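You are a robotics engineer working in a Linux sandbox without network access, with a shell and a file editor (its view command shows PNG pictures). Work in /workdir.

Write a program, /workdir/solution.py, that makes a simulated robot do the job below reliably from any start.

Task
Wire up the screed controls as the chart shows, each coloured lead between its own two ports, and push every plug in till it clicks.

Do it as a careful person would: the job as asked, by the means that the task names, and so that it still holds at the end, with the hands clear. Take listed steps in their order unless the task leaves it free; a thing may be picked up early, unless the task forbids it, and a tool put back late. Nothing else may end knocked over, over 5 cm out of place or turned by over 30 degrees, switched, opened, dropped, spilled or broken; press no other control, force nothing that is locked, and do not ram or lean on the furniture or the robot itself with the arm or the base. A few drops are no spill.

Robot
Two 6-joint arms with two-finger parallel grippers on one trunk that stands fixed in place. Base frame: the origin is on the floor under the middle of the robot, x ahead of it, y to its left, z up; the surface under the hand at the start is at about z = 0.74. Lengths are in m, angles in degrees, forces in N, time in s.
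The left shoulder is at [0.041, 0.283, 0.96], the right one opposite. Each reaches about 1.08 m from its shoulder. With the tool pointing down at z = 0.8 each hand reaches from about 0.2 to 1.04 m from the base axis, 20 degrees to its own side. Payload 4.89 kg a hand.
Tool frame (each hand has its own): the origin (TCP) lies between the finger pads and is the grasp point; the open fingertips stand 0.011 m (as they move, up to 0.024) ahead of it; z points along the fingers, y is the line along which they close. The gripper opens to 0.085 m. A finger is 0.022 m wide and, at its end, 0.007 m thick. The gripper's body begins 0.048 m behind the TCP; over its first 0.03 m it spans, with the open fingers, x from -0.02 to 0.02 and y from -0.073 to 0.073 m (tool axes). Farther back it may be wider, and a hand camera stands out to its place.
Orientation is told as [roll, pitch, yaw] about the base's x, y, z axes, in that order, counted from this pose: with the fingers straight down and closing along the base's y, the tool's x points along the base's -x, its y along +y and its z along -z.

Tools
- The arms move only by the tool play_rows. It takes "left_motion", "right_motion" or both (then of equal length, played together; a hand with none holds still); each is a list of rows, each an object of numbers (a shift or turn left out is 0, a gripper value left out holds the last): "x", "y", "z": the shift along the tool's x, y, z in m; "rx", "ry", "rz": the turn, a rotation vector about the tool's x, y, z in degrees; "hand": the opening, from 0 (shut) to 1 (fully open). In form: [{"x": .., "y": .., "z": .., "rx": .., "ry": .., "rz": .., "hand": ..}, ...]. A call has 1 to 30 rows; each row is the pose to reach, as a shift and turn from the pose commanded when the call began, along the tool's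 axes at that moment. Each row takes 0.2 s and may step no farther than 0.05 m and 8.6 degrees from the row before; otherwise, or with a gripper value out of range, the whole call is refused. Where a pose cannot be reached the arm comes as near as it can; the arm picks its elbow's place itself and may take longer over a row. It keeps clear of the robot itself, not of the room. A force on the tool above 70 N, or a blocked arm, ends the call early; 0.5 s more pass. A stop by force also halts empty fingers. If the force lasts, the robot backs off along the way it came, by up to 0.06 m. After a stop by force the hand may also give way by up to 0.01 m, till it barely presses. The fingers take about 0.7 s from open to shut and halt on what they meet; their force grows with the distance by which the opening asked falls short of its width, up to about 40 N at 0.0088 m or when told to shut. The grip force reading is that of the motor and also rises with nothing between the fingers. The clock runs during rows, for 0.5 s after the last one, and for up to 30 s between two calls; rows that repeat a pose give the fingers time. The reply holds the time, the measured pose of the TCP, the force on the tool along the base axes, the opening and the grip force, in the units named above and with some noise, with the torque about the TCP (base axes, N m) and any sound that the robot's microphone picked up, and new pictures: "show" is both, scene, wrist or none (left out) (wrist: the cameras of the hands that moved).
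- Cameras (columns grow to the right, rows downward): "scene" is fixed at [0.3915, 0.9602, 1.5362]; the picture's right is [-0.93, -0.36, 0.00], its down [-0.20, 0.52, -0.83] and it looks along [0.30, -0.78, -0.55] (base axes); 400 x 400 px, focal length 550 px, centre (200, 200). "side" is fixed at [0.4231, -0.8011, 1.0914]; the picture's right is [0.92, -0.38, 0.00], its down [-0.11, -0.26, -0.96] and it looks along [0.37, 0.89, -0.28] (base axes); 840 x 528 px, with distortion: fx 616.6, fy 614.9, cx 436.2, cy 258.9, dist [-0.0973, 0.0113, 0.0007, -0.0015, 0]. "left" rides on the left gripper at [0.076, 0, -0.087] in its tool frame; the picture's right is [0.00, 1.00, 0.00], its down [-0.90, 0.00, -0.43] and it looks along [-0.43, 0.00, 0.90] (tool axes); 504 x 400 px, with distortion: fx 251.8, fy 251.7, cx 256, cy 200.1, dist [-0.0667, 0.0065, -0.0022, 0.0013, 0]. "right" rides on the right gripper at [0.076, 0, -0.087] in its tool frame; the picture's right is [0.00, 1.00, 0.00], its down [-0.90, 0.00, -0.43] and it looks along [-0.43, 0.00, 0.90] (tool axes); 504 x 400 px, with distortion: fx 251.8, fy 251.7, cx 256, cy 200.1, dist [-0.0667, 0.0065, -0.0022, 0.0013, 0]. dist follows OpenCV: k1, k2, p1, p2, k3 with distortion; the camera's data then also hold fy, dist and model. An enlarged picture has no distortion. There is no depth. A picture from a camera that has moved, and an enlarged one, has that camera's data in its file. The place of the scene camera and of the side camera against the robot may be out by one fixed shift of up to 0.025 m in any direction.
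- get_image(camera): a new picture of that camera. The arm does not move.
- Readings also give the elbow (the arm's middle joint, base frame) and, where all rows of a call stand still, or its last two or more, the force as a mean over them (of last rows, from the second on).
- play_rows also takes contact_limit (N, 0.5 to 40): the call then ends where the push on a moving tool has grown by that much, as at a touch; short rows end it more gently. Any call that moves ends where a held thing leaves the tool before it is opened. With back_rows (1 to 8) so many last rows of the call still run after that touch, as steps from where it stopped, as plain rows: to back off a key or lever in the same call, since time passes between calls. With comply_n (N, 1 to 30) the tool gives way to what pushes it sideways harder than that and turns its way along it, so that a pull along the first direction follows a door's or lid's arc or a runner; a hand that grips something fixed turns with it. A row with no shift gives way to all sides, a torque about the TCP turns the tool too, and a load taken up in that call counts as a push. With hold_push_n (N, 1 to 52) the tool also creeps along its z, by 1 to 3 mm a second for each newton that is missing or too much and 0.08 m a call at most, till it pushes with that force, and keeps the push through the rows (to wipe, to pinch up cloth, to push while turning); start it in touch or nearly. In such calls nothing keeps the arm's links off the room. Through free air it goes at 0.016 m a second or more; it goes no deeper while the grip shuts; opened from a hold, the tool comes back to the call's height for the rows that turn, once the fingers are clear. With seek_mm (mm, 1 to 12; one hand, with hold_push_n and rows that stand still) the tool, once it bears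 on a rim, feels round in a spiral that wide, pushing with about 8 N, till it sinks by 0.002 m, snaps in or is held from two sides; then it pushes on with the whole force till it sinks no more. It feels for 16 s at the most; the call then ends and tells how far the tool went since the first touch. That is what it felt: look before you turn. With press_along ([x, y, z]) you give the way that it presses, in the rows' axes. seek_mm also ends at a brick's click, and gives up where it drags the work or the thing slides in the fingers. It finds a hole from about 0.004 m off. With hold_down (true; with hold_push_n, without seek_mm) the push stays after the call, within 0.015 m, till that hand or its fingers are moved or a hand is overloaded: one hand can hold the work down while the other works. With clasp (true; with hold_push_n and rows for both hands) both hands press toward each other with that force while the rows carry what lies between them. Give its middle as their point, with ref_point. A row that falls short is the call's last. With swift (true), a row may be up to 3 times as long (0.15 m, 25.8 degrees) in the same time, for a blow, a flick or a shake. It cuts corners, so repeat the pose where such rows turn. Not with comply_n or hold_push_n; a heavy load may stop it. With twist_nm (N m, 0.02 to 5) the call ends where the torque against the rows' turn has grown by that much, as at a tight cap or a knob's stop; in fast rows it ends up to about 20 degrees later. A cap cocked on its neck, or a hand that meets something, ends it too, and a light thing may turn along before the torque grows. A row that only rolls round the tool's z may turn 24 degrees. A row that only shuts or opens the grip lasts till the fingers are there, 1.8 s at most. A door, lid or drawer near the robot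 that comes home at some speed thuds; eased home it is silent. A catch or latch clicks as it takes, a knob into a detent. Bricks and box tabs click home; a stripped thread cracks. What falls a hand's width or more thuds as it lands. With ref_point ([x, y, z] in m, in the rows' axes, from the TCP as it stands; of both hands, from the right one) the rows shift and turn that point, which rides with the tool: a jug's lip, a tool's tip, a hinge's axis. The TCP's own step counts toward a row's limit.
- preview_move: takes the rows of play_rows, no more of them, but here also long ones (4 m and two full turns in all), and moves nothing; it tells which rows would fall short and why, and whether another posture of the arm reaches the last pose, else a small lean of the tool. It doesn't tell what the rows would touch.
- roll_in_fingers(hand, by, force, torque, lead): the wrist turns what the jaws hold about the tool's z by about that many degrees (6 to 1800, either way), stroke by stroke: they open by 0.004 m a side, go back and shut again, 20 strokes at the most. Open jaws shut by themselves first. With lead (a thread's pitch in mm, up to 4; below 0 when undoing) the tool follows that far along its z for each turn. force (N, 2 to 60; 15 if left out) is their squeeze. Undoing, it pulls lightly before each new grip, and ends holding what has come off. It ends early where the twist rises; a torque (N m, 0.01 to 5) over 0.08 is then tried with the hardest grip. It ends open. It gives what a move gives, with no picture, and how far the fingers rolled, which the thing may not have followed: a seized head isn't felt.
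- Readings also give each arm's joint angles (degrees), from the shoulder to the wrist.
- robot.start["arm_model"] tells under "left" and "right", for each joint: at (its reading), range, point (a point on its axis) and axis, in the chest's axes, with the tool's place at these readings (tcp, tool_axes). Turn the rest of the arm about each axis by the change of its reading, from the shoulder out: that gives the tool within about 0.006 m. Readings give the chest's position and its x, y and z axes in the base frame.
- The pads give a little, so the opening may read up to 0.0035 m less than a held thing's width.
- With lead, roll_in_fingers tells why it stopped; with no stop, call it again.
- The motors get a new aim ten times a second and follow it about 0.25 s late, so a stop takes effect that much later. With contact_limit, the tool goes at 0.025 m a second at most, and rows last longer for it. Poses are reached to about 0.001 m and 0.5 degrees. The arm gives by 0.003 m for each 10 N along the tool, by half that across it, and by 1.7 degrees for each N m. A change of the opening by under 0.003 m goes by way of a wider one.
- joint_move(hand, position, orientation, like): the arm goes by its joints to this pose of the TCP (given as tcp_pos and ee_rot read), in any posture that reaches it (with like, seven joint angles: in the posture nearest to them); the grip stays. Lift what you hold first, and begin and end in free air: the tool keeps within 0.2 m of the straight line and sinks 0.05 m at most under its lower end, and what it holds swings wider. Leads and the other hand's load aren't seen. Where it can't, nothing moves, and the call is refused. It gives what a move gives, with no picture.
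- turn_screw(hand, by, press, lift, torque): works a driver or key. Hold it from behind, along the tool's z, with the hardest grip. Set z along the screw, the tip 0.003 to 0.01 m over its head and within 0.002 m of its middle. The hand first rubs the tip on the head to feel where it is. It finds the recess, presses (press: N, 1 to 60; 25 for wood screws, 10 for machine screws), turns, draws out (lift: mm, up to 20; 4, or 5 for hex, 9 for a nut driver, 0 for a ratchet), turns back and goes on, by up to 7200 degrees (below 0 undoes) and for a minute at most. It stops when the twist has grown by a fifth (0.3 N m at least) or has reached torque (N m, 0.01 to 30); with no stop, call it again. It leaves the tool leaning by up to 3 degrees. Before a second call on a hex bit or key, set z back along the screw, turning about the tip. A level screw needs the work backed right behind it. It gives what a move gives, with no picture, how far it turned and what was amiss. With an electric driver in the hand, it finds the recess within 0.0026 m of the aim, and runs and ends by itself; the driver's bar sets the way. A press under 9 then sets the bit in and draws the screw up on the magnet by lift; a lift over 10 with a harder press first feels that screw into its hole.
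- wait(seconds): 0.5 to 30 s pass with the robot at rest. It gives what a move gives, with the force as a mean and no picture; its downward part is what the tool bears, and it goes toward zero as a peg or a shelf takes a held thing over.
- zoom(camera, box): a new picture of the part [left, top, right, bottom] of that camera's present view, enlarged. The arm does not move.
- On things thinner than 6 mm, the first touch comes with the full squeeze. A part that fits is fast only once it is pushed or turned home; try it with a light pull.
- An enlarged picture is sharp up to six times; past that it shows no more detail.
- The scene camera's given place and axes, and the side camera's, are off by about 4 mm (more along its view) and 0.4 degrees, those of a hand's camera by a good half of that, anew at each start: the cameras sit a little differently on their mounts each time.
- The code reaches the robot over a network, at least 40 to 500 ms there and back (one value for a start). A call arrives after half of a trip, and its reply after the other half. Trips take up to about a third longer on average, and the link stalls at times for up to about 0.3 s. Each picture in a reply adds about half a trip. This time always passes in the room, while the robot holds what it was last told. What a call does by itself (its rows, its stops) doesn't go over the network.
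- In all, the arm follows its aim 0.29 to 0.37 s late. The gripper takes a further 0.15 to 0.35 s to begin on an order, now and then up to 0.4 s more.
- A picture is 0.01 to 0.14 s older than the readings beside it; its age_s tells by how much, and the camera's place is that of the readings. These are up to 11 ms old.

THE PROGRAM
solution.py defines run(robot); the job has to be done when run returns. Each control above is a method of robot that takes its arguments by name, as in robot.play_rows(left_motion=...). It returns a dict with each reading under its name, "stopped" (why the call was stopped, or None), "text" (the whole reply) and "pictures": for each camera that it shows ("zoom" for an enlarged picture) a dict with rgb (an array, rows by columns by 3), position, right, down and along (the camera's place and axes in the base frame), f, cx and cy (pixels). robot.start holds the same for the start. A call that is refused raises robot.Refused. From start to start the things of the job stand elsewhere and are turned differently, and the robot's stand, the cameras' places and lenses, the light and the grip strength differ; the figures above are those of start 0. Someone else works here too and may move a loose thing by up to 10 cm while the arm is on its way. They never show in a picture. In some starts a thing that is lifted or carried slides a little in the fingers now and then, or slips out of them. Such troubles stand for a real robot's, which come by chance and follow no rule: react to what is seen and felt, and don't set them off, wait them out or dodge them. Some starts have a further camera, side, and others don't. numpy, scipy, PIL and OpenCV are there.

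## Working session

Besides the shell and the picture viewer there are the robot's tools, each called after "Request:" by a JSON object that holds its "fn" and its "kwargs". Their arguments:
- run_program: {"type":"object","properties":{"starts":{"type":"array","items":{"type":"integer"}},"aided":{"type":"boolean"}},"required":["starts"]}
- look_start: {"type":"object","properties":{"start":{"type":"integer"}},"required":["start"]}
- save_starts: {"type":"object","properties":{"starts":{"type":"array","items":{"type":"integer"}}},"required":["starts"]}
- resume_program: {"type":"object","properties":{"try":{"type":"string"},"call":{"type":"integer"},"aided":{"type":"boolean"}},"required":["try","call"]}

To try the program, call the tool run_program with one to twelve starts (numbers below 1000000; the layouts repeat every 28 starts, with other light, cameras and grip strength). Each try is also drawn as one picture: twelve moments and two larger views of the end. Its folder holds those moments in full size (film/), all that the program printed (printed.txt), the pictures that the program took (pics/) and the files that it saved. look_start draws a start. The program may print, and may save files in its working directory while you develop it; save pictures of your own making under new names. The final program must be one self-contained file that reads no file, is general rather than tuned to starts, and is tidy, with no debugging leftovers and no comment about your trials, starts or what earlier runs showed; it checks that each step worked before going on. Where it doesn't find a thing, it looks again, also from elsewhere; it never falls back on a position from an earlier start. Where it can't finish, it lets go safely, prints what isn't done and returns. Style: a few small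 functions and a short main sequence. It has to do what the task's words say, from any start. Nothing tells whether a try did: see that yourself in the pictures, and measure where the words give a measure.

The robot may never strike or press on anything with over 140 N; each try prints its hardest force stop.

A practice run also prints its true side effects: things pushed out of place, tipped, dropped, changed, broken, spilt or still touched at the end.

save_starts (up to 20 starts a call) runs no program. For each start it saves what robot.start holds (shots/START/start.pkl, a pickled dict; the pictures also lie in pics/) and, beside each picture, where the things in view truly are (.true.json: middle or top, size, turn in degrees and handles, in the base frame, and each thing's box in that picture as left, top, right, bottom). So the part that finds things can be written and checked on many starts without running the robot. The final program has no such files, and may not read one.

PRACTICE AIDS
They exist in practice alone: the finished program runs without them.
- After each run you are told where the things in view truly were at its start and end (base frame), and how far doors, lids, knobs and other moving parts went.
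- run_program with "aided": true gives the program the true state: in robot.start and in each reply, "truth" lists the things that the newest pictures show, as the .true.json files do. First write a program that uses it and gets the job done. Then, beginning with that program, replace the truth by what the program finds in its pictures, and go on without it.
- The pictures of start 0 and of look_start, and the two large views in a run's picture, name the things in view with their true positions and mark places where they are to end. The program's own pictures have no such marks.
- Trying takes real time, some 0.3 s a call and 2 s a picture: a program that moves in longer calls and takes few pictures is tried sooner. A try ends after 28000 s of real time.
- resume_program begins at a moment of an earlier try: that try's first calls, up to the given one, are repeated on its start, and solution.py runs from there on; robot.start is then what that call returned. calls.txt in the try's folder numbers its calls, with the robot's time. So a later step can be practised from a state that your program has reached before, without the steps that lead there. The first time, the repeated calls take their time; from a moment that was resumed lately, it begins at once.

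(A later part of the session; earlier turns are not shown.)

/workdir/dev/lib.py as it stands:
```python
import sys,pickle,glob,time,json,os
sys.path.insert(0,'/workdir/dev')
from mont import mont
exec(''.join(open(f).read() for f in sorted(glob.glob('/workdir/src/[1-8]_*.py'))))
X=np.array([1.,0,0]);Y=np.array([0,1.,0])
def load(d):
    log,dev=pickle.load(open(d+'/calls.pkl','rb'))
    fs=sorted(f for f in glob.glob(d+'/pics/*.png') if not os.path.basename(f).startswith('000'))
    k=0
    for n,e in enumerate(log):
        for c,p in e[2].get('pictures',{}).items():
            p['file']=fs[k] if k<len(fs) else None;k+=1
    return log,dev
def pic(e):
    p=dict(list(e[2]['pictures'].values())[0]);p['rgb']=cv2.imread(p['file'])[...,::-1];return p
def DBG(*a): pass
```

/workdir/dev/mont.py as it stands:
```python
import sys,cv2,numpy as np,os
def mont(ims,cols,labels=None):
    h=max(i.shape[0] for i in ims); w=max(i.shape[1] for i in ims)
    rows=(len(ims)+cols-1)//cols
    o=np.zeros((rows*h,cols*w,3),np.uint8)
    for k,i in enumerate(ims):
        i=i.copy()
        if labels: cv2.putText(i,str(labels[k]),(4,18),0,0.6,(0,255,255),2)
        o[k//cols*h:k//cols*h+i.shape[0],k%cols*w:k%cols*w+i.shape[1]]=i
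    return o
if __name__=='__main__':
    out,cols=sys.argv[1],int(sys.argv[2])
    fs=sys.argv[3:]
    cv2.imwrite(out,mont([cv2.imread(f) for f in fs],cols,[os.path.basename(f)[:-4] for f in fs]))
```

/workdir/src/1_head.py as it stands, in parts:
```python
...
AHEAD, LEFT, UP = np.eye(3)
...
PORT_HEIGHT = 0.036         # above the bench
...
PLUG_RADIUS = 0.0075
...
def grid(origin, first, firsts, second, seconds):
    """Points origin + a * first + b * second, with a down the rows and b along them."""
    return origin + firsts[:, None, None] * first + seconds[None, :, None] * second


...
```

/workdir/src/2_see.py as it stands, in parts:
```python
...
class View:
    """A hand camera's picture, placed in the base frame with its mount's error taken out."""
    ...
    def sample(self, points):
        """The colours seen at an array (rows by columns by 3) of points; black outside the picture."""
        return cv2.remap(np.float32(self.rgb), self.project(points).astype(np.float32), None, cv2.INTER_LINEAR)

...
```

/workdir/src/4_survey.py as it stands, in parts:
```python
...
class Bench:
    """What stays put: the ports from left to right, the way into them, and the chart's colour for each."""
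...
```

Request:
{"fn": "run_program", "kwargs": {"starts": [0,1,3,5,6,7,8,12,15,17], "aided": true}}

```text
start 0: the program ran to its end; ended at 439 s after 290 calls; force stops 0; side effects: none; picture: runs/009_start0/film.png
truly, at the start (base frame, m): red lead middle [0.668, -0.222, 0.743]; red plug middle [0.733, -0.122, 0.747], turned -52.0 degrees; red plug middle [0.78, -0.182, 0.747], turned -52.0 degrees; yellow lead middle [0.708, 0.3, 0.743]; yellow plug middle [0.821, 0.336, 0.747], turned -91.0 degrees; yellow plug middle [0.82, 0.26, 0.747], turned -91.0 degrees; blue lead middle [0.709, -0.071, 0.743]; blue plug middle [0.818, -0.024, 0.747], turned -84.0 degrees; blue plug middle [0.826, -0.099, 0.747], turned -84.0 degrees; green lead middle [0.721, 0.12, 0.743]; green plug middle [0.805, 0.205, 0.747], turned -63.0 degrees; green plug middle [0.839, 0.137, 0.747], turned -63.0 degrees; purple lead middle [0.719, -0.371, 0.743]; purple plug middle [0.817, -0.303, 0.747], turned -74.0 degrees; purple plug middle [0.838, -0.376, 0.747], turned -74.0 degrees
truly, at the end (base frame, m): red lead middle [0.776, 0.0, 0.764]; red plug middle [0.875, 0.11, 0.776], turned -89.0 degrees; red plug middle [0.875, -0.055, 0.776], turned -90.0 degrees; yellow lead middle [0.76, 0.203, 0.751]; yellow plug middle [0.875, 0.22, 0.776], turned -90.0 degrees; yellow plug middle [0.851, 0.244, 0.748], turned -50.0 degrees; blue lead middle [0.768, -0.132, 0.76]; blue plug middle [0.875, -0.111, 0.776], turned -90.0 degrees; blue plug middle [0.875, -0.2, 0.776], turned -90.0 degrees; green lead middle [0.764, 0.328, 0.758]; green plug middle [0.875, 0.375, 0.776], turned -90.0 degrees; green plug middle [0.875, 0.28, 0.776], turned -90.0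 degrees; purple lead middle [0.764, -0.312, 0.759]; purple plug middle [0.875, -0.26, 0.776], turned -90.0 degrees; purple plug middle [0.875, -0.36, 0.776], turned -90.0 degrees; hook-up chart middle [1.132, 0.037, 0.878], turned -87.0 degrees
seated 9

start 1: the program ran to its end; ended at 464 s after 274 calls; force stops 0; side effects: none; picture: runs/009_start1/film.png
truly, at the start (base frame, m): red lead middle [0.728, 0.07, 0.743]; red plug middle [0.844, 0.097, 0.747], turned -96.0 degrees; red plug middle [0.836, 0.021, 0.747], turned -95.0 degrees; yellow lead middle [0.619, 0.38, 0.743]; yellow plug middle [0.714, 0.453, 0.747], turned -71.0 degrees; yellow plug middle [0.738, 0.382, 0.747], turned -71.0 degrees; blue lead middle [0.647, 0.072, 0.744]; blue plug middle [0.754, 0.123, 0.747], turned -85.0 degrees; blue plug middle [0.764, 0.05, 0.748], turned -83.0 degrees; green lead middle [0.658, 0.19, 0.743]; green plug middle [0.738, 0.28, 0.747], turned -60.0 degrees; green plug middle [0.775, 0.214, 0.747], turned -60.0 degrees; purple lead middle [0.611, -0.134, 0.743]; purple plug middle [0.73, -0.136, 0.747], turned -110.0 degrees; purple plug middle [0.704, -0.207, 0.747], turned -110.0 degrees
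truly, at the end (base frame, m): red lead middle [0.741, 0.035, 0.743]; red plug middle [0.845, 0.096, 0.748], turned -81.0 degrees; red plug middle [0.857, 0.021, 0.748], turned -75.0 degrees; yellow lead middle [0.808, 0.204, 0.763]; yellow plug middle [0.875, 0.32, 0.776], turned -89.0 degrees; yellow plug middle [0.875, 0.101, 0.776], turned -90.0 degrees; blue lead middle [0.764, -0.058, 0.759]; blue plug middle [0.875, -0.011, 0.776], turned -90.0 degrees; blue plug middle [0.875, -0.1, 0.776], turned -90.0 degrees; green lead middle [0.764, 0.429, 0.758]; green plug middle [0.875, 0.475, 0.776], turned -90.0 degrees; green plug middle [0.875, 0.38, 0.776], turned -90.0 degrees; purple lead middle [0.764, -0.212, 0.759]; purple plug middle [0.875, -0.16, 0.776], turned -90.0 degrees; purple plug middle [0.875, -0.26, 0.776], turned -90.0 degrees; hook-up chart middle [1.15, 0.12, 0.878], turned -94.0 degrees
seated 8

start 3: the program ran to its end; ended at 393 s after 288 calls; force stops 0; side effects: none; picture: runs/009_start3/film.png
truly, at the start (base frame, m): red lead middle [0.626, -0.082, 0.743]; red plug middle [0.724, -0.015, 0.747], turned -74.0 degrees; red plug middle [0.745, -0.088, 0.747], turned -74.0 degrees; yellow lead middle [0.681, 0.369, 0.743]; yellow plug middle [0.795, 0.333, 0.747], turned -126.0 degrees; yellow plug middle [0.749, 0.272, 0.747], turned -126.0 degrees; blue lead middle [0.691, -0.019, 0.744]; blue plug middle [0.794, 0.042, 0.747], turned -78.0 degrees; blue plug middle [0.81, -0.033, 0.747], turned -78.0 degrees; green lead middle [0.641, 0.086, 0.743]; green plug middle [0.723, 0.172, 0.747], turned -63.0 degrees; green plug middle [0.758, 0.105, 0.747], turned -63.0 degrees; purple lead middle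 [0.714, -0.243, 0.743]; purple plug middle [0.823, -0.193, 0.747], turned -84.0 degrees; purple plug middle [0.83, -0.269, 0.747], turned -84.0 degrees
truly, at the end (base frame, m): red lead middle [0.768, 0.03, 0.758]; red plug middle [0.875, 0.11, 0.776], turned -90.0 degrees; red plug middle [0.875, -0.055, 0.776], turned -90.0 degrees; yellow lead middle [0.775, 0.111, 0.76]; yellow plug middle [0.875, 0.22, 0.776], turned -90.0 degrees; yellow plug middle [0.875, 0.001, 0.776], turned -90.0 degrees; blue lead middle [0.75, -0.117, 0.751]; blue plug middle [0.794, 0.044, 0.748], turned -26.0 degrees; blue plug middle [0.875, -0.2, 0.776], turned -90.0 degrees; green lead middle [0.764, 0.322, 0.759]; green plug middle [0.874, 0.375, 0.776], turned -90.0 degrees; green plug middle [0.875, 0.28, 0.776], turned -90.0 degrees; purple lead middle [0.764, -0.311, 0.759]; purple plug middle [0.875, -0.26, 0.776], turned -90.0 degrees; purple plug middle [0.875, -0.36, 0.776], turned -90.0 degrees; hook-up chart middle [1.14, -0.023, 0.878], turned -91.0 degrees
seated 9

start 5: the program ran to its end; ended at 483 s after 314 calls; force stops 0; side effects: none; picture: runs/009_start5/film.png
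truly, at the start (base frame, m): red lead middle [0.727, -0.135, 0.743]; red plug middle [0.841, -0.1, 0.747], turned -92.0 degrees; red plug middle [0.839, -0.176, 0.747], turned -92.0 degrees; yellow lead middle [0.706, 0.185, 0.744]; yellow plug middle [0.818, 0.227, 0.747], turned -89.0 degrees; yellow plug middle [0.82, 0.151, 0.747], turned -88.0 degrees; blue lead middle [0.677, 0.048, 0.743]; blue plug middle [0.796, 0.047, 0.747], turned -109.0 degrees; blue plug middle [0.771, -0.025, 0.747], turned -109.0 degrees; green lead middle [0.72, 0.159, 0.743]; green plug middle [0.836, 0.192, 0.747], turned -92.0 degrees; green plug middle [0.831, 0.117, 0.747], turned -93.0 degrees; purple lead middle [0.611, -0.266, 0.743]; purple plug middle [0.73, -0.26, 0.747], turned -106.0 degrees; purple plug middle [0.709, -0.332, 0.747], turned -106.0 degrees
truly, at the end (base frame, m): red lead middle [0.77, -0.062, 0.751]; red plug middle [0.87, -0.097, 0.747], turned -126.0 degrees; red plug middle [0.875, -0.055, 0.776], turned -90.0 degrees; yellow lead middle [0.776, 0.123, 0.758]; yellow plug middle [0.875, 0.221, 0.776], turned -91.0 degrees; yellow plug middle [0.874, 0.002, 0.776], turned -93.0 degrees; blue lead middle [0.743, -0.103, 0.751]; blue plug middle [0.797, 0.042, 0.748], turned -53.0 degrees; blue plug middle [0.875, -0.2, 0.775], turned -90.0 degrees; green lead middle [0.812, 0.272, 0.766]; green plug middle [0.874, 0.28, 0.775], turned -90.0 degrees; green plug middle [0.873, 0.374, 0.776], turned -88.0 degrees; purple lead middle [0.764, -0.311, 0.758]; purple plug middle [0.875, -0.26, 0.776], turned -90.0 degrees; purple plug middle [0.875, -0.36, 0.776], turned -90.0 degrees; hook-up chart middle [1.136, 0.076, 0.878], turned -90.0 degrees
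seated 8

start 6: the program ran to its end; ended at 434 s after 290 calls; force stops 0; side effects: none; picture: runs/009_start6/film.png
truly, at the start (base frame, m): red lead middle [0.713, -0.186, 0.743]; red plug middle [0.827, -0.153, 0.747], turned -92.0 degrees; red plug middle [0.824, -0.228, 0.747], turned -92.0 degrees; yellow lead middle [0.685, 0.321, 0.743]; yellow plug middle [0.799, 0.355, 0.747], turned -92.0 degrees; yellow plug middle [0.797, 0.279, 0.747], turned -92.0 degrees; blue lead middle [0.693, 0.035, 0.743]; blue plug middle [0.812, 0.027, 0.747], turned -113.0 degrees; blue plug middle [0.783, -0.043, 0.747], turned -113.0 degrees; green lead middle [0.576, 0.074, 0.741]; green plug middle [0.694, 0.089, 0.747], turned -101.0 degrees; green plug middle [0.68, 0.015, 0.748], turned -101.0 degrees; purple lead middle [0.657, -0.356, 0.743]; purple plug middle [0.745, -0.276, 0.747], turned -67.0 degrees; purple plug middle [0.775, -0.346, 0.747], turned -67.0 degrees
truly, at the end (base frame, m): red lead middle [0.793, 0.014, 0.767]; red plug middle [0.875, 0.11, 0.776], turned 91.0 degrees; red plug middle [0.875, -0.055, 0.776], turned -91.0 degrees; yellow lead middle [0.81, 0.105, 0.764]; yellow plug middle [0.875, 0.22, 0.776], turned -89.0 degrees; yellow plug middle [0.875, 0.001, 0.776], turned -90.0 degrees; blue lead middle [0.796, -0.096, 0.765]; blue plug middle [0.874, -0.111, 0.775], turned -90.0 degrees; blue plug middle [0.875, -0.199, 0.776], turned -91.0 degrees; green lead middle [0.764, 0.329, 0.758]; green plug middle [0.875, 0.375, 0.776], turned -90.0 degrees; green plug middle [0.875, 0.28, 0.775], turned -89.0 degrees; purple lead middle [0.764, -0.312, 0.759]; purple plug middle [0.875, -0.26, 0.776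], turned -90.0 degrees; purple plug middle [0.875, -0.36, 0.777], turned -90.0 degrees
seated 10

start 7: the program ran to its end; ended at 414 s after 270 calls; force stops 0; side effects: none; picture: runs/009_start7/film.png
truly, at the start (base frame, m): red lead middle [0.653, -0.096, 0.745]; red plug middle [0.74, -0.014, 0.748], turned -64.0 degrees; red plug middle [0.772, -0.084, 0.747], turned -66.0 degrees; yellow lead middle [0.673, 0.348, 0.743]; yellow plug middle [0.793, 0.351, 0.747], turned -108.0 degrees; yellow plug middle [0.77, 0.278, 0.747], turned -108.0 degrees; blue lead middle [0.725, -0.04, 0.743]; blue plug middle [0.815, 0.038, 0.747], turned -68.0 degrees; blue plug middle [0.844, -0.033, 0.747], turned -68.0 degrees; green lead middle [0.65, 0.202, 0.743]; green plug middle [0.769, 0.21, 0.747], turned -105.0 degrees; green plug middle [0.749, 0.137, 0.747], turned -105.0 degrees; purple lead middle [0.728, -0.325, 0.743]; purple plug middle [0.807, -0.235, 0.747], turned -60.0 degrees; purple plug middle [0.845, -0.3, 0.747], turned -60.0 degrees
truly, at the end (base frame, m): red lead middle [0.769, 0.021, 0.757]; red plug middle [0.875, 0.11, 0.776], turned -90.0 degrees; red plug middle [0.875, -0.055, 0.776], turned -90.0 degrees; yellow lead middle [0.791, 0.135, 0.751]; yellow plug middle [0.873, 0.295, 0.748], turned -39.0 degrees; yellow plug middle [0.874, 0.002, 0.776], turned -93.0 degrees; blue lead middle [0.755, -0.11, 0.753]; blue plug middle [0.824, 0.033, 0.748], turned -48.0 degrees; blue plug middle [0.875, -0.2, 0.776], turned -90.0 degrees; green lead middle [0.764, 0.329, 0.759]; green plug middle [0.875, 0.375, 0.776], turned -90.0 degrees; green plug middle [0.875, 0.28, 0.776], turned -90.0 degrees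; purple lead middle [0.764, -0.312, 0.759]; purple plug middle [0.875, -0.26, 0.776], turned -90.0 degrees; purple plug middle [0.875, -0.36, 0.776], turned -90.0 degrees; hook-up chart middle [1.128, -0.058, 0.878], turned -88.0 degrees
seated 8

start 8: the program crashed; ended at 23 s after 33 calls; force stops 0; side effects: none; picture: runs/009_start8/film.png
truly, at the start (base frame, m): red lead middle [0.701, -0.019, 0.743]; red plug middle [0.819, 0.004, 0.747], turned -98.0 degrees; red plug middle [0.806, -0.071, 0.747], turned -96.0 degrees; yellow lead middle [0.629, 0.366, 0.743]; yellow plug middle [0.715, 0.449, 0.747], turned -65.0 degrees; yellow plug middle [0.747, 0.38, 0.747], turned -65.0 degrees; blue lead middle [0.641, 0.007, 0.745]; blue plug middle [0.767, 0.036, 0.747], turned -90.0 degrees; blue plug middle [0.739, -0.046, 0.747], turned -93.0 degrees; green lead middle [0.719, 0.101, 0.743]; green plug middle [0.813, 0.175, 0.747], turned -69.0 degrees; green plug middle [0.839, 0.104, 0.747], turned -70.0 degrees; purple lead middle [0.64, -0.112, 0.743]; purple plug middle [0.757, -0.138, 0.747], turned -121.0 degrees; purple plug middle [0.718, -0.203, 0.747], turned -121.0 degrees
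truly, at the end (base frame, m): red lead middle [0.701, -0.019, 0.743]; red plug middle [0.819, 0.004, 0.747], turned -98.0 degrees; red plug middle [0.806, -0.071, 0.747], turned -96.0 degrees; yellow lead middle [0.629, 0.366, 0.743]; yellow plug middle [0.715, 0.449, 0.747], turned -65.0 degrees; yellow plug middle [0.747, 0.38, 0.747], turned -65.0 degrees; blue lead middle [0.641, 0.007, 0.745]; blue plug middle [0.767, 0.036, 0.747], turned -90.0 degrees; blue plug middle [0.739, -0.046, 0.747], turned -93.0 degrees; green lead middle [0.719, 0.101, 0.743]; green plug middle [0.813, 0.175, 0.747], turned -69.0 degrees; green plug middle [0.839, 0.104, 0.747], turned -70.0 degrees; purple lead middle [0.64, -0.112, 0.743]; purple plug middle [0.757, -0.138, 0.747], turned -121.0 degrees; purple plug middle [0.718, -0.203, 0.747], turned -121.0 degrees; hook-up chart middle [1.154, 0.171, 0.878], turned -93.0 degrees
Traceback (most recent call last):
  File "solution.py", line 883, in run
    _run(Proxy())
    ~~~~^^^^^^^^^
  File "solution.py", line 858, in run
    bench.wiring = find_wiring(rig, bench)
                   ~~~~~~~~~~~^^^^^^^^^^^^
  File "solution.py", line 493, in find_wiring
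    raise Setback("the chart could not be read")
<run_path>.Setback: the chart could not be read

start 12: the program ran to its end; ended at 491 s after 308 calls; force stops 0; side effects: none; picture: runs/009_start12/film.png
truly, at the start (base frame, m): red lead middle [0.659, -0.148, 0.743]; red plug middle [0.768, -0.161, 0.747], turned -115.0 degrees; red plug middle [0.767, -0.188, 0.747], turned -96.0 degrees; yellow lead middle [0.709, 0.34, 0.743]; yellow plug middle [0.82, 0.386, 0.747], turned -86.0 degrees; yellow plug middle [0.825, 0.31, 0.747], turned -86.0 degrees; blue lead middle [0.71, -0.048, 0.743]; blue plug middle [0.81, 0.015, 0.747], turned -79.0 degrees; blue plug middle [0.829, -0.058, 0.747], turned -76.0 degrees; green lead middle [0.713, 0.215, 0.743]; green plug middle [0.831, 0.232, 0.747], turned -100.0 degrees; green plug middle [0.818, 0.158, 0.747], turned -100.0 degrees; purple lead middle [0.627, -0.302, 0.743]; purple plug middle [0.734, -0.25, 0.747], turned -83.0 degrees; purple plug middle [0.743, -0.325, 0.747], turned -83.0 degrees
truly, at the end (base frame, m): red lead middle [0.768, 0.029, 0.758]; red plug middle [0.875, 0.11, 0.776], turned -89.0 degrees; red plug middle [0.875, -0.055, 0.776], turned -90.0 degrees; yellow lead middle [0.763, 0.219, 0.751]; yellow plug middle [0.875, 0.22, 0.776], turned -90.0 degrees; yellow plug middle [0.833, 0.297, 0.748], turned -36.0 degrees; blue lead middle [0.776, -0.17, 0.761]; blue plug middle [0.875, -0.111, 0.776], turned -89.0 degrees; blue plug middle [0.875, -0.2, 0.776], turned -91.0 degrees; green lead middle [0.775, 0.334, 0.765]; green plug middle [0.873, 0.374, 0.775], turned -89.0 degrees; green plug middle [0.875, 0.28, 0.776], turned -91.0 degrees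; purple lead middle [0.764, -0.312, 0.759]; purple plug middle [0.875, -0.26, 0.776], turned -90.0 degrees; purple plug middle [0.875, -0.36, 0.776], turned -90.0 degrees; hook-up chart middle [1.159, -0.006, 0.878], turned -91.0 degrees
seated 9

start 15: the program ran to its end; ended at 331 s after 247 calls; force stops 0; side effects: none; picture: runs/009_start15/film.png
truly, at the start (base frame, m): red lead middle [0.697, -0.292, 0.743]; red plug middle [0.791, -0.218, 0.747], turned -69.0 degrees; red plug middle [0.815, -0.288, 0.747], turned -70.0 degrees; yellow lead middle [0.682, 0.267, 0.743]; yellow plug middle [0.799, 0.241, 0.747], turned -121.0 degrees; yellow plug middle [0.759, 0.176, 0.747], turned -121.0 degrees; blue lead middle [0.718, -0.071, 0.743]; blue plug middle [0.84, -0.076, 0.747], turned -116.0 degrees; blue plug middle [0.807, -0.144, 0.747], turned -116.0 degrees; green lead middle [0.634, 0.017, 0.743]; green plug middle [0.748, 0.052, 0.747], turned -92.0 degrees; green plug middle [0.746, -0.023, 0.747], turned -92.0 degrees; purple lead middle [0.703, -0.415, 0.746]; purple plug middle [0.807, -0.366, 0.747], turned 123.0 degrees; purple plug middle [0.8, -0.445, 0.748], turned 63.0 degrees
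truly, at the end (base frame, m): red lead middle [0.768, -0.068, 0.76]; red plug middle [0.875, 0.01, 0.776], turned -90.0 degrees; red plug middle [0.875, -0.155, 0.776], turned -90.0 degrees; yellow lead middle [0.774, 0.011, 0.765]; yellow plug middle [0.875, 0.12, 0.776], turned -90.0 degrees; yellow plug middle [0.875, -0.099, 0.776], turned -90.0 degrees; blue lead middle [0.778, -0.206, 0.75]; blue plug middle [0.874, -0.071, 0.747], turned -53.0 degrees; blue plug middle [0.875, -0.299, 0.776], turned -91.0 degrees; green lead middle [0.633, 0.017, 0.743]; green plug middle [0.748, 0.052, 0.748], turned -91.0 degrees; green plug middle [0.745, -0.024, 0.748], turned -92.0 degrees; purple lead middle [0.773, -0.411, 0.768]; purple plug middle [0.874, -0.36, 0.777], turned 91.0 degrees; purple plug middle [0.875, -0.459, 0.775], turned 89.0 degrees; hook-up chart middle [1.128, -0.127, 0.878], turned -87.0 degrees
seated 7

start 17: the program ran to its end; ended at 535 s after 328 calls; force stops 1, the hardest at 233 N; side effects: none; picture: runs/009_start17/film.png
truly, at the start (base frame, m): red lead middle [0.701, -0.209, 0.743]; red plug middle [0.792, -0.131, 0.747], turned -68.0 degrees; red plug middle [0.82, -0.202, 0.747], turned -68.0 degrees; yellow lead middle [0.694, 0.347, 0.743]; yellow plug middle [0.814, 0.348, 0.747], turned -108.0 degrees; yellow plug middle [0.79, 0.275, 0.747], turned -108.0 degrees; blue lead middle [0.682, 0.001, 0.744]; blue plug middle [0.8, 0.017, 0.747], turned -98.0 degrees; blue plug middle [0.787, -0.058, 0.747], turned -103.0 degrees; green lead middle [0.685, 0.093, 0.745]; green plug middle [0.756, 0.188, 0.747], turned -53.0 degrees; green plug middle [0.799, 0.128, 0.747], turned -58.0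 degrees; purple lead middle [0.579, -0.2, 0.741]; purple plug middle [0.689, -0.155, 0.747], turned -87.0 degrees; purple plug middle [0.694, -0.231, 0.748], turned -86.0 degrees
truly, at the end (base frame, m): red lead middle [0.781, -0.002, 0.763]; red plug middle [0.874, 0.11, 0.775], turned -88.0 degrees; red plug middle [0.874, -0.055, 0.775], turned -90.0 degrees; yellow lead middle [0.761, 0.22, 0.75]; yellow plug middle [0.875, 0.22, 0.776], turned -90.0 degrees; yellow plug middle [0.862, 0.241, 0.748], turned -67.0 degrees; blue lead middle [0.784, -0.101, 0.765]; blue plug middle [0.872, -0.11, 0.775], turned -93.0 degrees; blue plug middle [0.871, -0.199, 0.774], turned -84.0 degrees; green lead middle [0.805, 0.118, 0.768]; green plug middle [0.783, -0.083, 0.75], turned -167.0 degrees; green plug middle [0.874, 0.279, 0.776], turned -86.0 degrees; purple lead middle [0.764, -0.314, 0.76]; purple plug middle [0.875, -0.26, 0.776], turned -90.0 degrees; purple plug middle [0.875, -0.359, 0.776], turned -90.0 degrees; hook-up chart middle [1.123, -0.028, 0.878], turned -89.0 degrees
seated 8
```

```bash
cd /workdir && cat runs/009_start0/events.txt | cut -c1-190; echo; grep -h -E "setback|seek|harder" runs/009_start*/events.txt | cut -d' ' -f3- | sed -E 's/(red|green|blue|yellow|purple)/X/' | cut -c1-50 | sort | uniq -c | sort -rn | head -40
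```

```text
14 t16.5 bench ggyryrbbpp top 0.7402 yaw -0.01 p0 [889.7,375.,776.2]
17 t19.9 step red [779.5,-182.1] yaw 39 sc 0.88 -> 5 | loose rryybbggpp seated [] 
19 t24.4 grasp [-3.,0.,30.,1.5] cost 0.00 sc 0.96 err [1.,-0.1,0.7] yaw 0 tilt 90
28 t38.1 hold r lean 0 w 0.0147 slide -2.5 true [-1.3,0.7,-0.5] tilt 90
32 t44.1 hold r lean 0 w 0.0147 slide 0.3 true [1.9,-0.4,-1.] tilt 90
36 t51.8 push missing 0.6 ['snap'] F [-1.0, 0.3, 0.1] rot [-0.2, 1.2, 0.2] : the force on the tool changed by as much as
39 t56.2 ease right -0.4298 0.0002
44 t62.3 step purple [837.8,-376.4] yaw 15 sc 0.94 -> 9 | loose ryybbggpp seated [5] 
46 t66.7 grasp [-3.,0.,30.,1.5] cost 0.00 sc 0.98 err [1.4,0.1,0.7] yaw 2 tilt 90
55 t79.9 hold r lean 0 w 0.0147 slide -2.1 true [-1.1,0.1,0.3] tilt 90
59 t85.2 hold r lean 0 w 0.0147 slide 0.3 true [0.5,-0.4,0.4] tilt 90
62 t91.8 push missing -0.3 ['snap'] F [-1.9, -0.4, -0.2] rot [0.0, 0.5, 0.1] : the force on the tool changed by as much as
65 t96.0 ease right 0.5101 0.0001
70 t101.6 step purple [819.5,-299.4] yaw 10 sc 0.94 -> 8 | loose ryybbggp seated [5, 9] 
72 t105.7 grasp [-3.,0.,30.,1.5] cost 0.00 sc 0.98 err [1.4,-0.7,-0.3] yaw 2 tilt 90
81 t120.1 hold r lean 0 w 0.0148 slide -2.5 true [-1.5,0.5,-0.9] tilt 90
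85 t125.3 hold r lean 0 w 0.0148 slide -0.3 true [1.1,0.2,-0.1] tilt 90
89 t133.0 push missing 1.0 ['snap'] F [-1.0, -0.9, 0.5] rot [0.0, 0.3, -0.1] : the force on the tool changed by as much as
94 t140.2 ease right -0.0399 0.0001
99 t145.9 step green [805.9,205.] yaw 27 sc 0.81 -> 0 | loose ryybbgg seated [5, 8, 9] 
101 t150.1 grasp [-3.,0.,30.,1.5] cost 0.00 sc 0.96 err [2.1,-0.5,0.7] yaw -2 tilt 90
110 t164.0 hold l lean 0 w 0.0148 slide -2.3 true [-1.6,-0.4,0.3] tilt 90
114 t170.2 hold l lean 0 w 0.0148 slide -5.7 true [0.7,0.4,-0.5] tilt 90
117 t176.0 push missing 6.0 ['snap'] F [0.5, -1.0, -1.1] rot [-0.1, 0.8, -0.2]  the force on the tool changed by as much as 
120 t180.3 ease left -0.5699 0.0002
125 t186.3 step red [742.7,-98.] yaw 6 sc 0.84 -> 3 | loose ryybbg seated [0, 5, 8, 9] 
127 t190.8 grasp [-3.,0.,30.,5.] cost 0.48 sc 0.98 err [2.7,-0.3,-0.3] yaw -1 tilt 90
137 t205.4 hold l lean 0 w 0.0147 slide -2.3 true [-2.7,-0.3,-0.6] tilt 90
141 t212.0 hold l lean 0 w 0.0147 slide -0.3 true [-0.5,0.3,-0.4] tilt 90
145 t220.0 push missing -0.3 ['snap'] F [-1.5, 0.2, 0.1] rot [0.2, 0.9, 0.1]  the force on the tool changed by as much as 
148 t224.3 ease left 0.5601 0.0001
153 t229.8 step yellow [822.1,336.2] yaw 0 sc 0.94 -> 2 | loose yybbg seated [0, 3, 5, 8, 9] 
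155 t234.1 grasp [-3.,0.,30.,1.5] cost 0.00 sc 0.99 err [2.6,0.7,0.7] yaw 1 tilt 90
162 t244.7 hold l lean 0 w 0.015 slide -2.9 true [-2.2,0.2,-0.6] tilt 90
166 t250.3 hold l lean 0 w 0.015 slide 0.5 true [0.1,-0.3,-0.5] tilt 90
169 t256.8 push missing -0.6 ['snap'] F [-1.2, 0.9, 0.1] rot [0.4, 0.6, 0.1]  the force on the tool changed by as much as 
172 t261.1 ease left 0.6001 0.0001
177 t266.9 step green [834.7,165.] yaw -46 sc 0.83 -> 1 | loose ybbg seated [0, 2, 3, 5, 8, 9] 
179 t271.0 grasp [-3.,0.,30.,1.5] cost 0.00 sc 0.95 err [1.9,-0.6,-0.3] yaw -1 tilt 90
187 t283.5 hold l lean 0 w 0.0147 slide -2.1 true [-1.9,0.3,0.4] tilt 90
191 t289.4 hold l lean 0 w 0.0147 slide -3.1 true [0.1,-0.1,0.2] tilt 90
194 t295.5 push missing 3.2 ['snap'] F [-2.6, 1.7, 1.4] rot [0.3, 0.3, 0.2]  the force on the tool changed by as much as 
199 t302.5 ease left -3.2498 0.0002
204 t308.6 step blue [832.,-92.4] yaw 0 sc 0.93 -> 7 | loose ybb seated [0, 1, 2, 3, 5, 8, 9] 
206 t312.6 grasp [-3.,0.,25.,1.5] cost 0.06 sc 0.99 err [1.5,-1.1,-0.3] yaw -2 tilt 90
215 t326.3 hold r lean 0 w 0.015 slide -1.3 true [-0.5,0.3,0.3] tilt 90
219 t331.9 hold r lean 0 w 0.015 slide 0.7 true [0.5,0.1,-0.2] tilt 90
223 t339.9 push missing -0.4 ['snap'] F [-1.0, -0.8, -0.1] rot [0.2, 0.5, 0.0] : the force on the tool changed by as much as
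226 t344.2 ease right -0.0499 0.0001
231 t349.8 step blue [821.7,-22.] yaw 36 sc 0.91 -> 6 | loose yb seated [0, 1, 2, 3, 5, 7, 8, 9] 
233 t354.0 grasp [-3.,5.5,30.,1.5] cost 0.08 sc 0.99 err [1.3,-0.5,-0.3] yaw -1 tilt 90
243 t369.2 hold r lean 0 w 0.0147 slide -0.7 true [-1.,-0.6,0.2] tilt 90
247 t374.8 hold r lean 0 w 0.0147 slide 0.5 true [-0.5,-0.,0.7] tilt 90
250 t381.4 push missing -1.0 ['snap'] F [-14.7, 0.3, 2.5] rot [0.1, 0.7, -0.1] 
253 t385.9 ease right 0.8504 0.0002
258 t391.9 step yellow [853.3,243.7] yaw 40 sc 0.79 -> 4 | loose y seated [0, 1, 2, 3, 5, 6, 7, 8, 9] 
260 t395.9 grasp [1.,5.5,30.,5.] cost 5.21 sc 0.85 err [1.8,-1.3,-0.3] yaw 2 tilt 90
260 t395.9 setback there is no room for the fingers at the yellow plug
263 t398.8 step yellow [852.5,243.3] yaw 41 sc 0.77 -> 4 | loose y seated [0, 1, 2, 3, 5, 6, 7, 8, 9] 
265 t402.7 grasp [1.,3.,25.,5.] cost 5.13 sc 0.86 err [2.4,-1.,-0.3] yaw 2 tilt 90
265 t402.7 setback there is no room for the fingers at the yellow plug
268 t405.6 step yellow [852.4,243.4] yaw 41 sc 0.76 -> 4 | loose y seated [0, 1, 2, 3, 5, 6, 7, 8, 9] 
270 t409.5 grasp [1.,5.5,30.,5.] cost 5.07 sc 0.86 err [2.,-1.,-0.3] yaw 2 tilt 90
270 t409.5 setback there is no room for the fingers at the yellow plug
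273 t413.2 step yellow [852.1,243.6] yaw 41 sc 0.77 -> 4 | loose y seated [0, 1, 2, 3, 5, 6, 7, 8, 9] 
275 t417.2 grasp [1.,3.,25.,5.] cost 4.99 sc 0.86 err [2.2,-0.8,-0.3] yaw 2 tilt 90
275 t417.2 setback there is no room for the fingers at the yellow plug
278 t420.0 step yellow [851.9,243.1] yaw 42 sc 0.78 -> 4 | loose y seated [0, 1, 2, 3, 5, 6, 7, 8, 9] 
280 t424.8 grasp [1.,3.,25.,5.] cost 5.18 sc 0.86 err [2.2,-1.2,-0.3] yaw 2 tilt 90
280 t424.8 setback there is no room for the fingers at the yellow plug
283 t427.8 step yellow [852.1,243.2] yaw 42 sc 0.80 -> 4 | loose y seated [0, 1, 2, 3, 5, 6, 7, 8, 9] 
285 t431.7 grasp [1.,5.5,30.,5.] cost 5.06 sc 0.86 err [2.,-0.9,-0.3] yaw 2 tilt 90
285 t431.7 setback there is no room for the fingers at the yellow plug
288 t434.8 step yellow [852.7,243.8] yaw 42 sc 0.79 -> 4 | loose y seated [0, 1, 2, 3, 5, 6, 7, 8, 9] 
290 t438.8 grasp [1.,5.5,30.,5.] cost 5.09 sc 0.86 err [1.8,-1.,-0.3] yaw 2 tilt 90
290 t438.8 setback there is no room for the fingers at the yellow plug

     49 setback there is no room for the fingers at the X 
      7 setback something is in the way at the X plug
      4 setback the X plug is not in the fingers
      1 setback the X lead is caught
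      1 harder missing -5.8 [] F [-11.3, -0.3, -3.5] rot [
      1 harder missing -4.9 [] F [-1.2, 0.1, 0.7] rot [0.1
```

View /workdir/runs/009_start0/film.png

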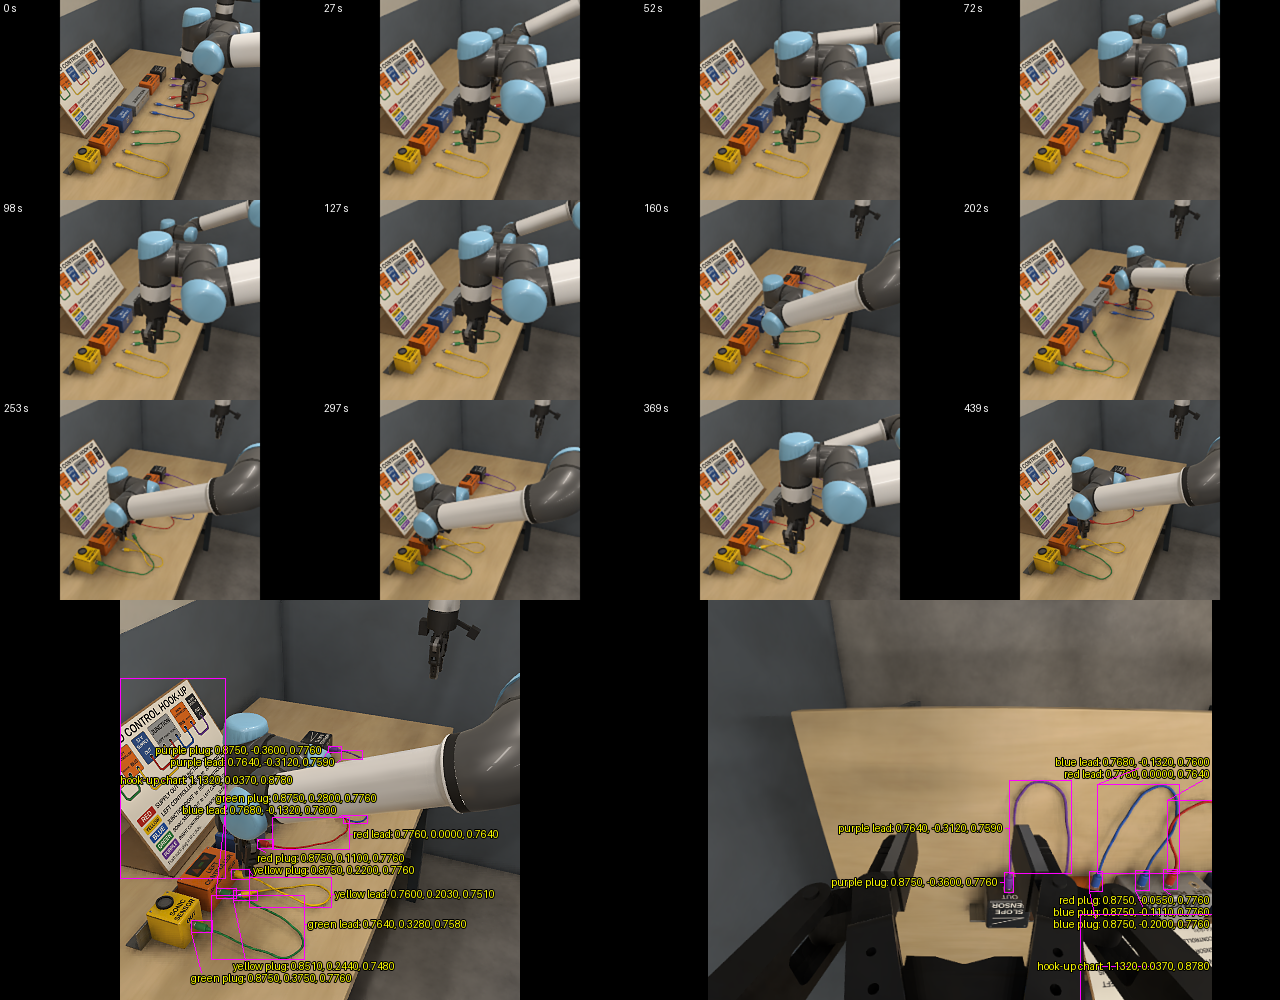

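```bash
cd /workdir && cut -c1-170 runs/009_start17/events.txt | grep -v -E " ease | hold " | head -50; grep -n -i "233\|force" runs/009_start17/calls.txt | head -5; sed -n 1,3p runs/009_start17/calls.txt | cut -c1-250
cat > dev/maps.py <<'E'
# top-down mosaics of each overlook in a run:  maps.py out run_dir [indices]
from lib import *
def overlooks(d):
    log,dev=load(d)
    ports,wiring,mount,wood=dev['bench']
    out=[];cur={}
    for n,e in enumerate(log):
        if e[0]=='get_image' and 'overlook' in e[3]:
            h=e[1]['camera'];cur[h]=View(pic(e),mount[h],wood[h])
            if len(cur)==2: out.append((n+1,cur));cur={}
    return Bench(ports,wiring),out
def mosaic(bench,views,step=0.0012):
    o=bench.ports.mean(0)+(PLUG_RADIUS-PORT_HEIGHT)*UP
    pts=grid(o,-AHEAD,np.arange(-0.03,0.32,step),-LEFT,np.arange(-0.5,0.5,step))
    div=np.mean([v.position[1] for v in views.values()])
    im=np.where((pts[...,1]>div)[...,None],views['left'].sample(pts),views['right'].sample(pts))
    return np.uint8(im[...,::-1]).copy()
if __name__=='__main__':
    ims=[];lab=[]
    for a in sys.argv[2:]:
        d,_,idx=a.partition(':')
        b,ov=overlooks(d if '/' in d else 'runs/'+d)
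        for k in ([int(i) for i in idx.split(',')] if idx else range(len(ov))):
            ims.append(mosaic(b,ov[k][1]));lab.append(f"{d} #{k} call {ov[k][0]}")
    cv2.imwrite(sys.argv[1],mont(ims,2,lab))
E
python3 dev/maps.py /tmp/m.png 009_start0:-1 009_start1:-1 009_start3:-1 009_start5:-1 009_start7:-1 009_start12:-1 009_start15:-1 009_start17:-1
```

```text
14 t15.4 bench ggyryrbbpp top 0.7402 yaw 0.03 p0 [889.6,374.8,776.2]
17 t18.6 step yellow [813.8,347.3] yaw -18 sc 0.93 -> 2 | loose rryybbggpp seated [] 
19 t22.9 grasp [-3.,0.,30.,1.5] cost 0.00 sc 1.00 err [2.1,-0.6,0.7] yaw 0 tilt 90
34 t47.1 push missing 0.6 ['snap'] F [-1.0, 0.1, 0.1] rot [0.0, 0.4, 0.2]  the force on the tool changed by as much as 
44 t60.1 step green [799.1,127.] yaw 30 sc 0.90 -> 1 | loose rrybbggpp seated [2] 
46 t64.4 grasp [-3.,0.,30.,1.5] cost 0.00 sc 0.97 err [1.1,-1.,0.7] yaw -2 tilt 90
61 t88.0 push missing 5.8 ['snap'] F [-3.7, 1.8, 1.9] rot [0.2, 0.6, 0.0]  the force on the tool changed by as much as 
69 t98.0 step purple [692.8,-231.1] yaw 1 sc 0.92 -> 9 | loose rrybbgpp seated [1, 2] 
71 t101.9 grasp [-3.,5.5,30.,1.5] cost 0.08 sc 0.97 err [1.8,-0.2,-0.3] yaw -2 tilt 89
87 t127.2 push missing 0.9 ['snap'] F [-1.5, 0.1, 2.4] rot [0.0, 0.4, -0.3] : the force on the tool changed by as much as
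97 t139.7 step purple [678.3,-144.7] yaw 66 sc 0.94 -> 8 | loose rrybbgp seated [1, 2, 9] 
99 t144.3 grasp [-3.,0.,30.,1.5] cost 0.00 sc 0.99 err [1.8,0.5,-0.3] yaw 0 tilt 90
114 t168.6 push missing 0.7 ['snap'] F [-2.0, -0.4, -0.3] rot [-0.1, 0.5, 0.0] : the force on the tool changed by as much as
122 t178.6 step red [796.8,-128.2] yaw 36 sc 0.91 -> 3 | loose rrybbg seated [1, 2, 8, 9] 
124 t183.1 grasp [-3.,0.,30.,1.5] cost 0.00 sc 0.93 err [2.7,-0.5,-0.3] yaw 2 tilt 90
139 t207.2 push missing 1.5 ['snap'] F [-0.6, -0.3, 2.4] rot [0.1, -9.9, 0.1]  the force on the tool changed by as much as 
149 t220.0 step blue [778.1,-39.7] yaw -60 sc 0.94 -> 7 | loose rybbg seated [1, 2, 3, 8, 9] 
151 t224.2 grasp [-11.,5.5,30.,1.5] cost 0.20 sc 0.98 err [1.3,-0.,-0.3] yaw -2 tilt 90
166 t248.5 push missing 0.4 ['snap'] F [-1.6, -0.4, 0.1] rot [0.3, 0.6, 0.2] : the force on the tool changed by as much as
176 t261.4 step red [820.2,-125.1] yaw -56 sc 0.84 -> 5 | loose rybg seated [1, 2, 3, 7, 8, 9] 
178 t265.5 grasp [-3.,0.,30.,5.] cost 0.52 sc 0.98 err [1.2,-0.2,-0.3] yaw -1 tilt 90
194 t291.3 push missing -0.4 ['snap'] F [-1.1, 1.4, -0.1] rot [0.1, 0.8, 0.2] : the force on the tool changed by as much as
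204 t304.1 step blue [830.8,157.3] yaw 56 sc 0.96 -> 6 | loose ybg seated [1, 2, 3, 5, 7, 8, 9] 
206 t308.7 grasp [-3.,0.,30.,5.] cost 0.47 sc 0.96 err [3.6,0.2,-0.3] yaw -1 tilt 87
222 t335.4 push missing 0.2 ['snap'] F [-0.4, -0.4, 0.7] rot [-0.4, -14.2, 0.0] : the force on the tool changed by as much as
232 t348.4 step green [731.3,-62.7] yaw -120 sc 0.87 -> 0 | loose yg seated [1, 2, 3, 5, 6, 7, 8, 9] 
236 t355.6 grasp [-3.,0.,30.,5.] cost 0.53 sc 0.99 err [5.5,-0.1,-9.3] yaw -2 tilt 83
248 t373.8 setback the green lead is caught
253 t385.4 step green [783.5,-80.5] yaw -81 sc 0.88 -> 0 | loose yg seated [1, 2, 3, 5, 6, 7, 8, 9] 
255 t390.2 grasp [-3.,0.,30.,5.] cost 0.54 sc 0.98 err [3.5,-0.3,-2.3] yaw -1 tilt 80
264 t407.3 setback the green plug is not in the fingers
269 t418.4 step green [783.3,-80.7] yaw -81 sc 0.87 -> 0 | loose yg seated [1, 2, 3, 5, 6, 7, 8, 9] 
271 t423.4 grasp [-3.,0.,30.,5.] cost 0.54 sc 0.97 err [3.8,0.,-2.3] yaw -1 tilt 80
280 t440.9 setback the green plug is not in the fingers
285 t451.9 step yellow [864.6,240.7] yaw 20 sc 0.84 -> 4 | loose yg seated [1, 2, 3, 5, 6, 7, 8, 9] 
287 t455.6 grasp [-3.,5.5,30.,5.] cost 5.33 sc 0.91 err [2.,-0.5,-0.3] yaw -2 tilt 90
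287 t455.6 setback there is no room for the fingers at the yellow plug
290 t458.6 step green [783.5,-81.] yaw -82 sc 0.88 -> 0 | loose yg seated [1, 2, 3, 5, 6, 7, 8, 9] 
292 t463.2 grasp [-3.,0.,30.,5.] cost 0.54 sc 0.97 err [4.1,0.1,-2.3] yaw -1 tilt 80
301 t481.0 setback the green plug is not in the fingers
306 t492.1 step yellow [864.6,241.] yaw 21 sc 0.84 -> 4 | loose yg seated [1, 2, 3, 5, 6, 7, 8, 9] 
308 t495.8 grasp [-3.,5.5,30.,5.] cost 5.34 sc 0.90 err [2.3,-0.6,-0.3] yaw -1 tilt 90
308 t495.8 setback there is no room for the fingers at the yellow plug
311 t498.5 step green [783.3,-80.7] yaw -81 sc 0.89 -> 0 | loose yg seated [1, 2, 3, 5, 6, 7, 8, 9] 
313 t503.1 grasp [-3.,0.,30.,5.] cost 0.54 sc 0.97 err [3.7,-0.1,-2.3] yaw -1 tilt 80
321 t519.6 setback the green plug is not in the fingers
326 t530.6 step yellow [864.6,241.3] yaw 21 sc 0.84 -> 4 | loose yg seated [1, 2, 3, 5, 6, 7, 8, 9] 
328 t534.5 grasp [-3.,5.5,30.,5.] cost 5.33 sc 0.89 err [2.2,-0.7,-0.3] yaw -2 tilt 90
328 t534.5 setback there is no room for the fingers at the yellow plug
233:233 354.0 s play_rows
1 2.4 s play_rows
2 2.6 s get_image
3 2.8 s get_image
```

View /tmp/m.png

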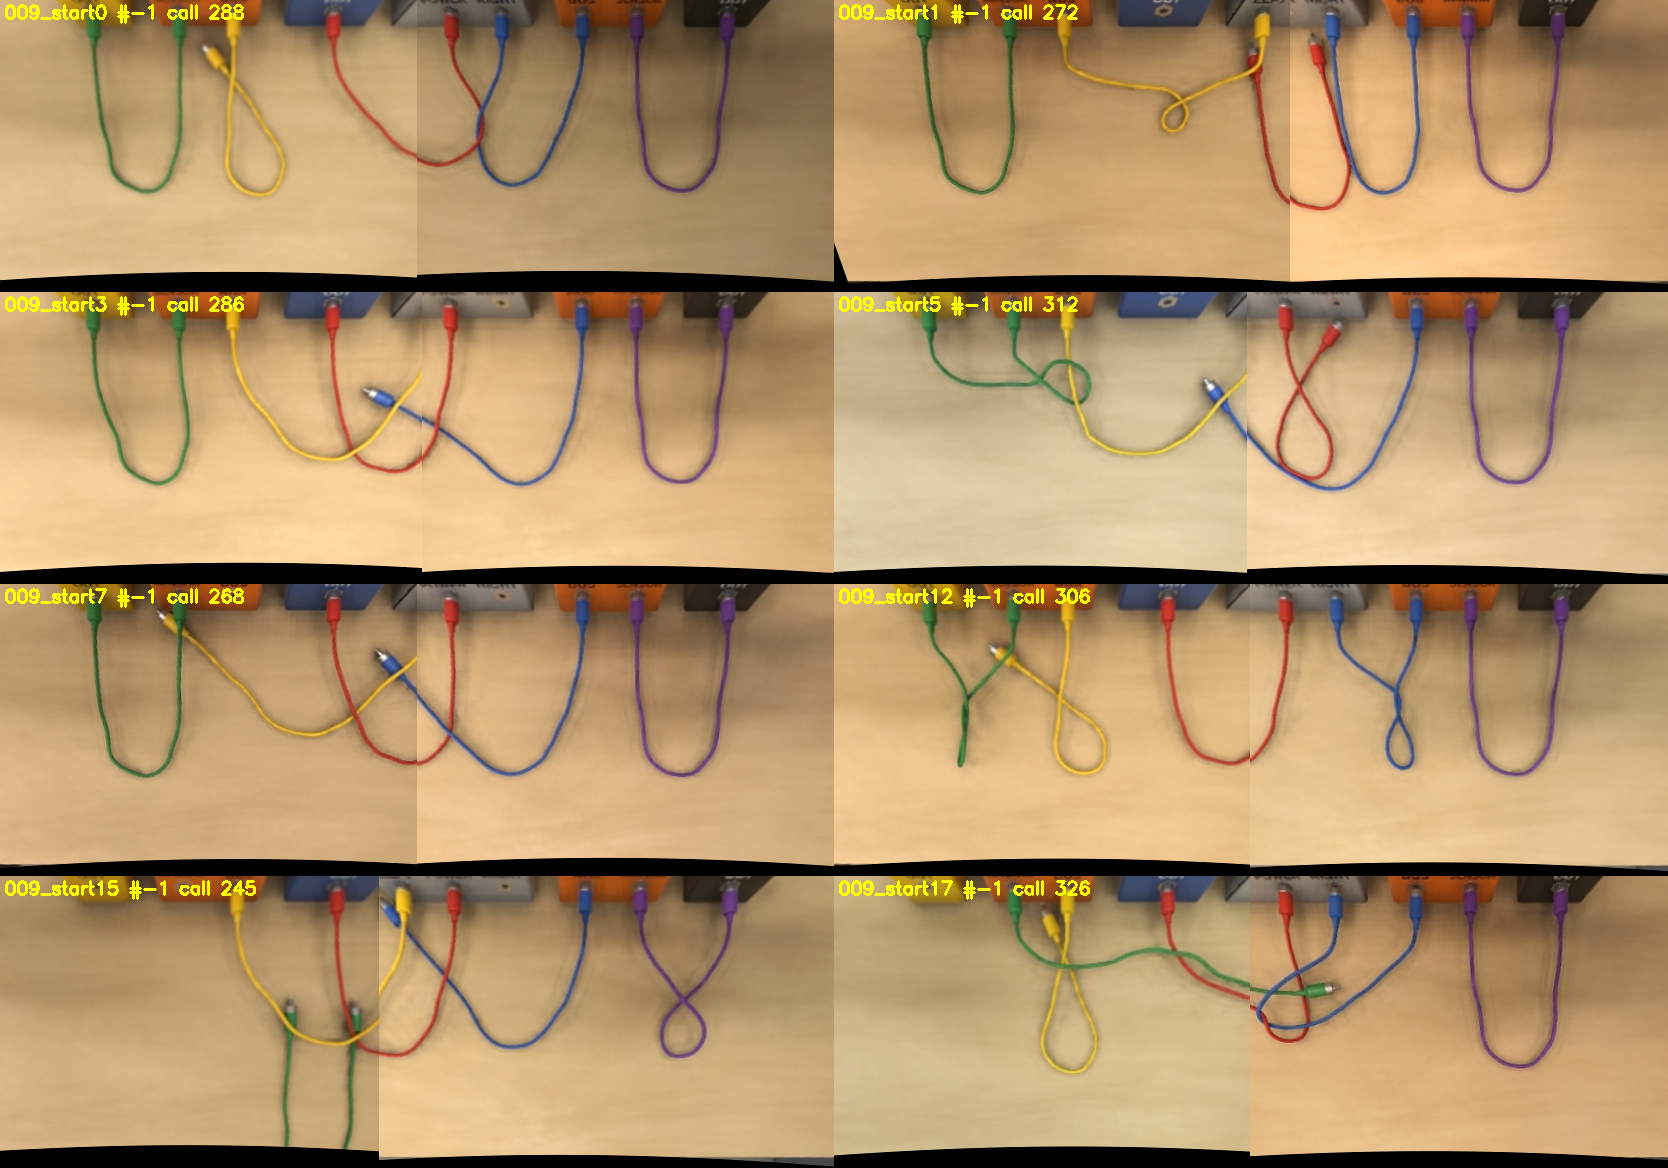

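```bash
cd /workdir && python3 dev/maps.py /tmp/m.png 009_start17:0,1,2,3,4,5,6,7,8,9 && python3 dev/maps.py /tmp/m2.png 009_start6:0,1,2,3,4,5,6,7,8,9
```

```text
(no output)
```

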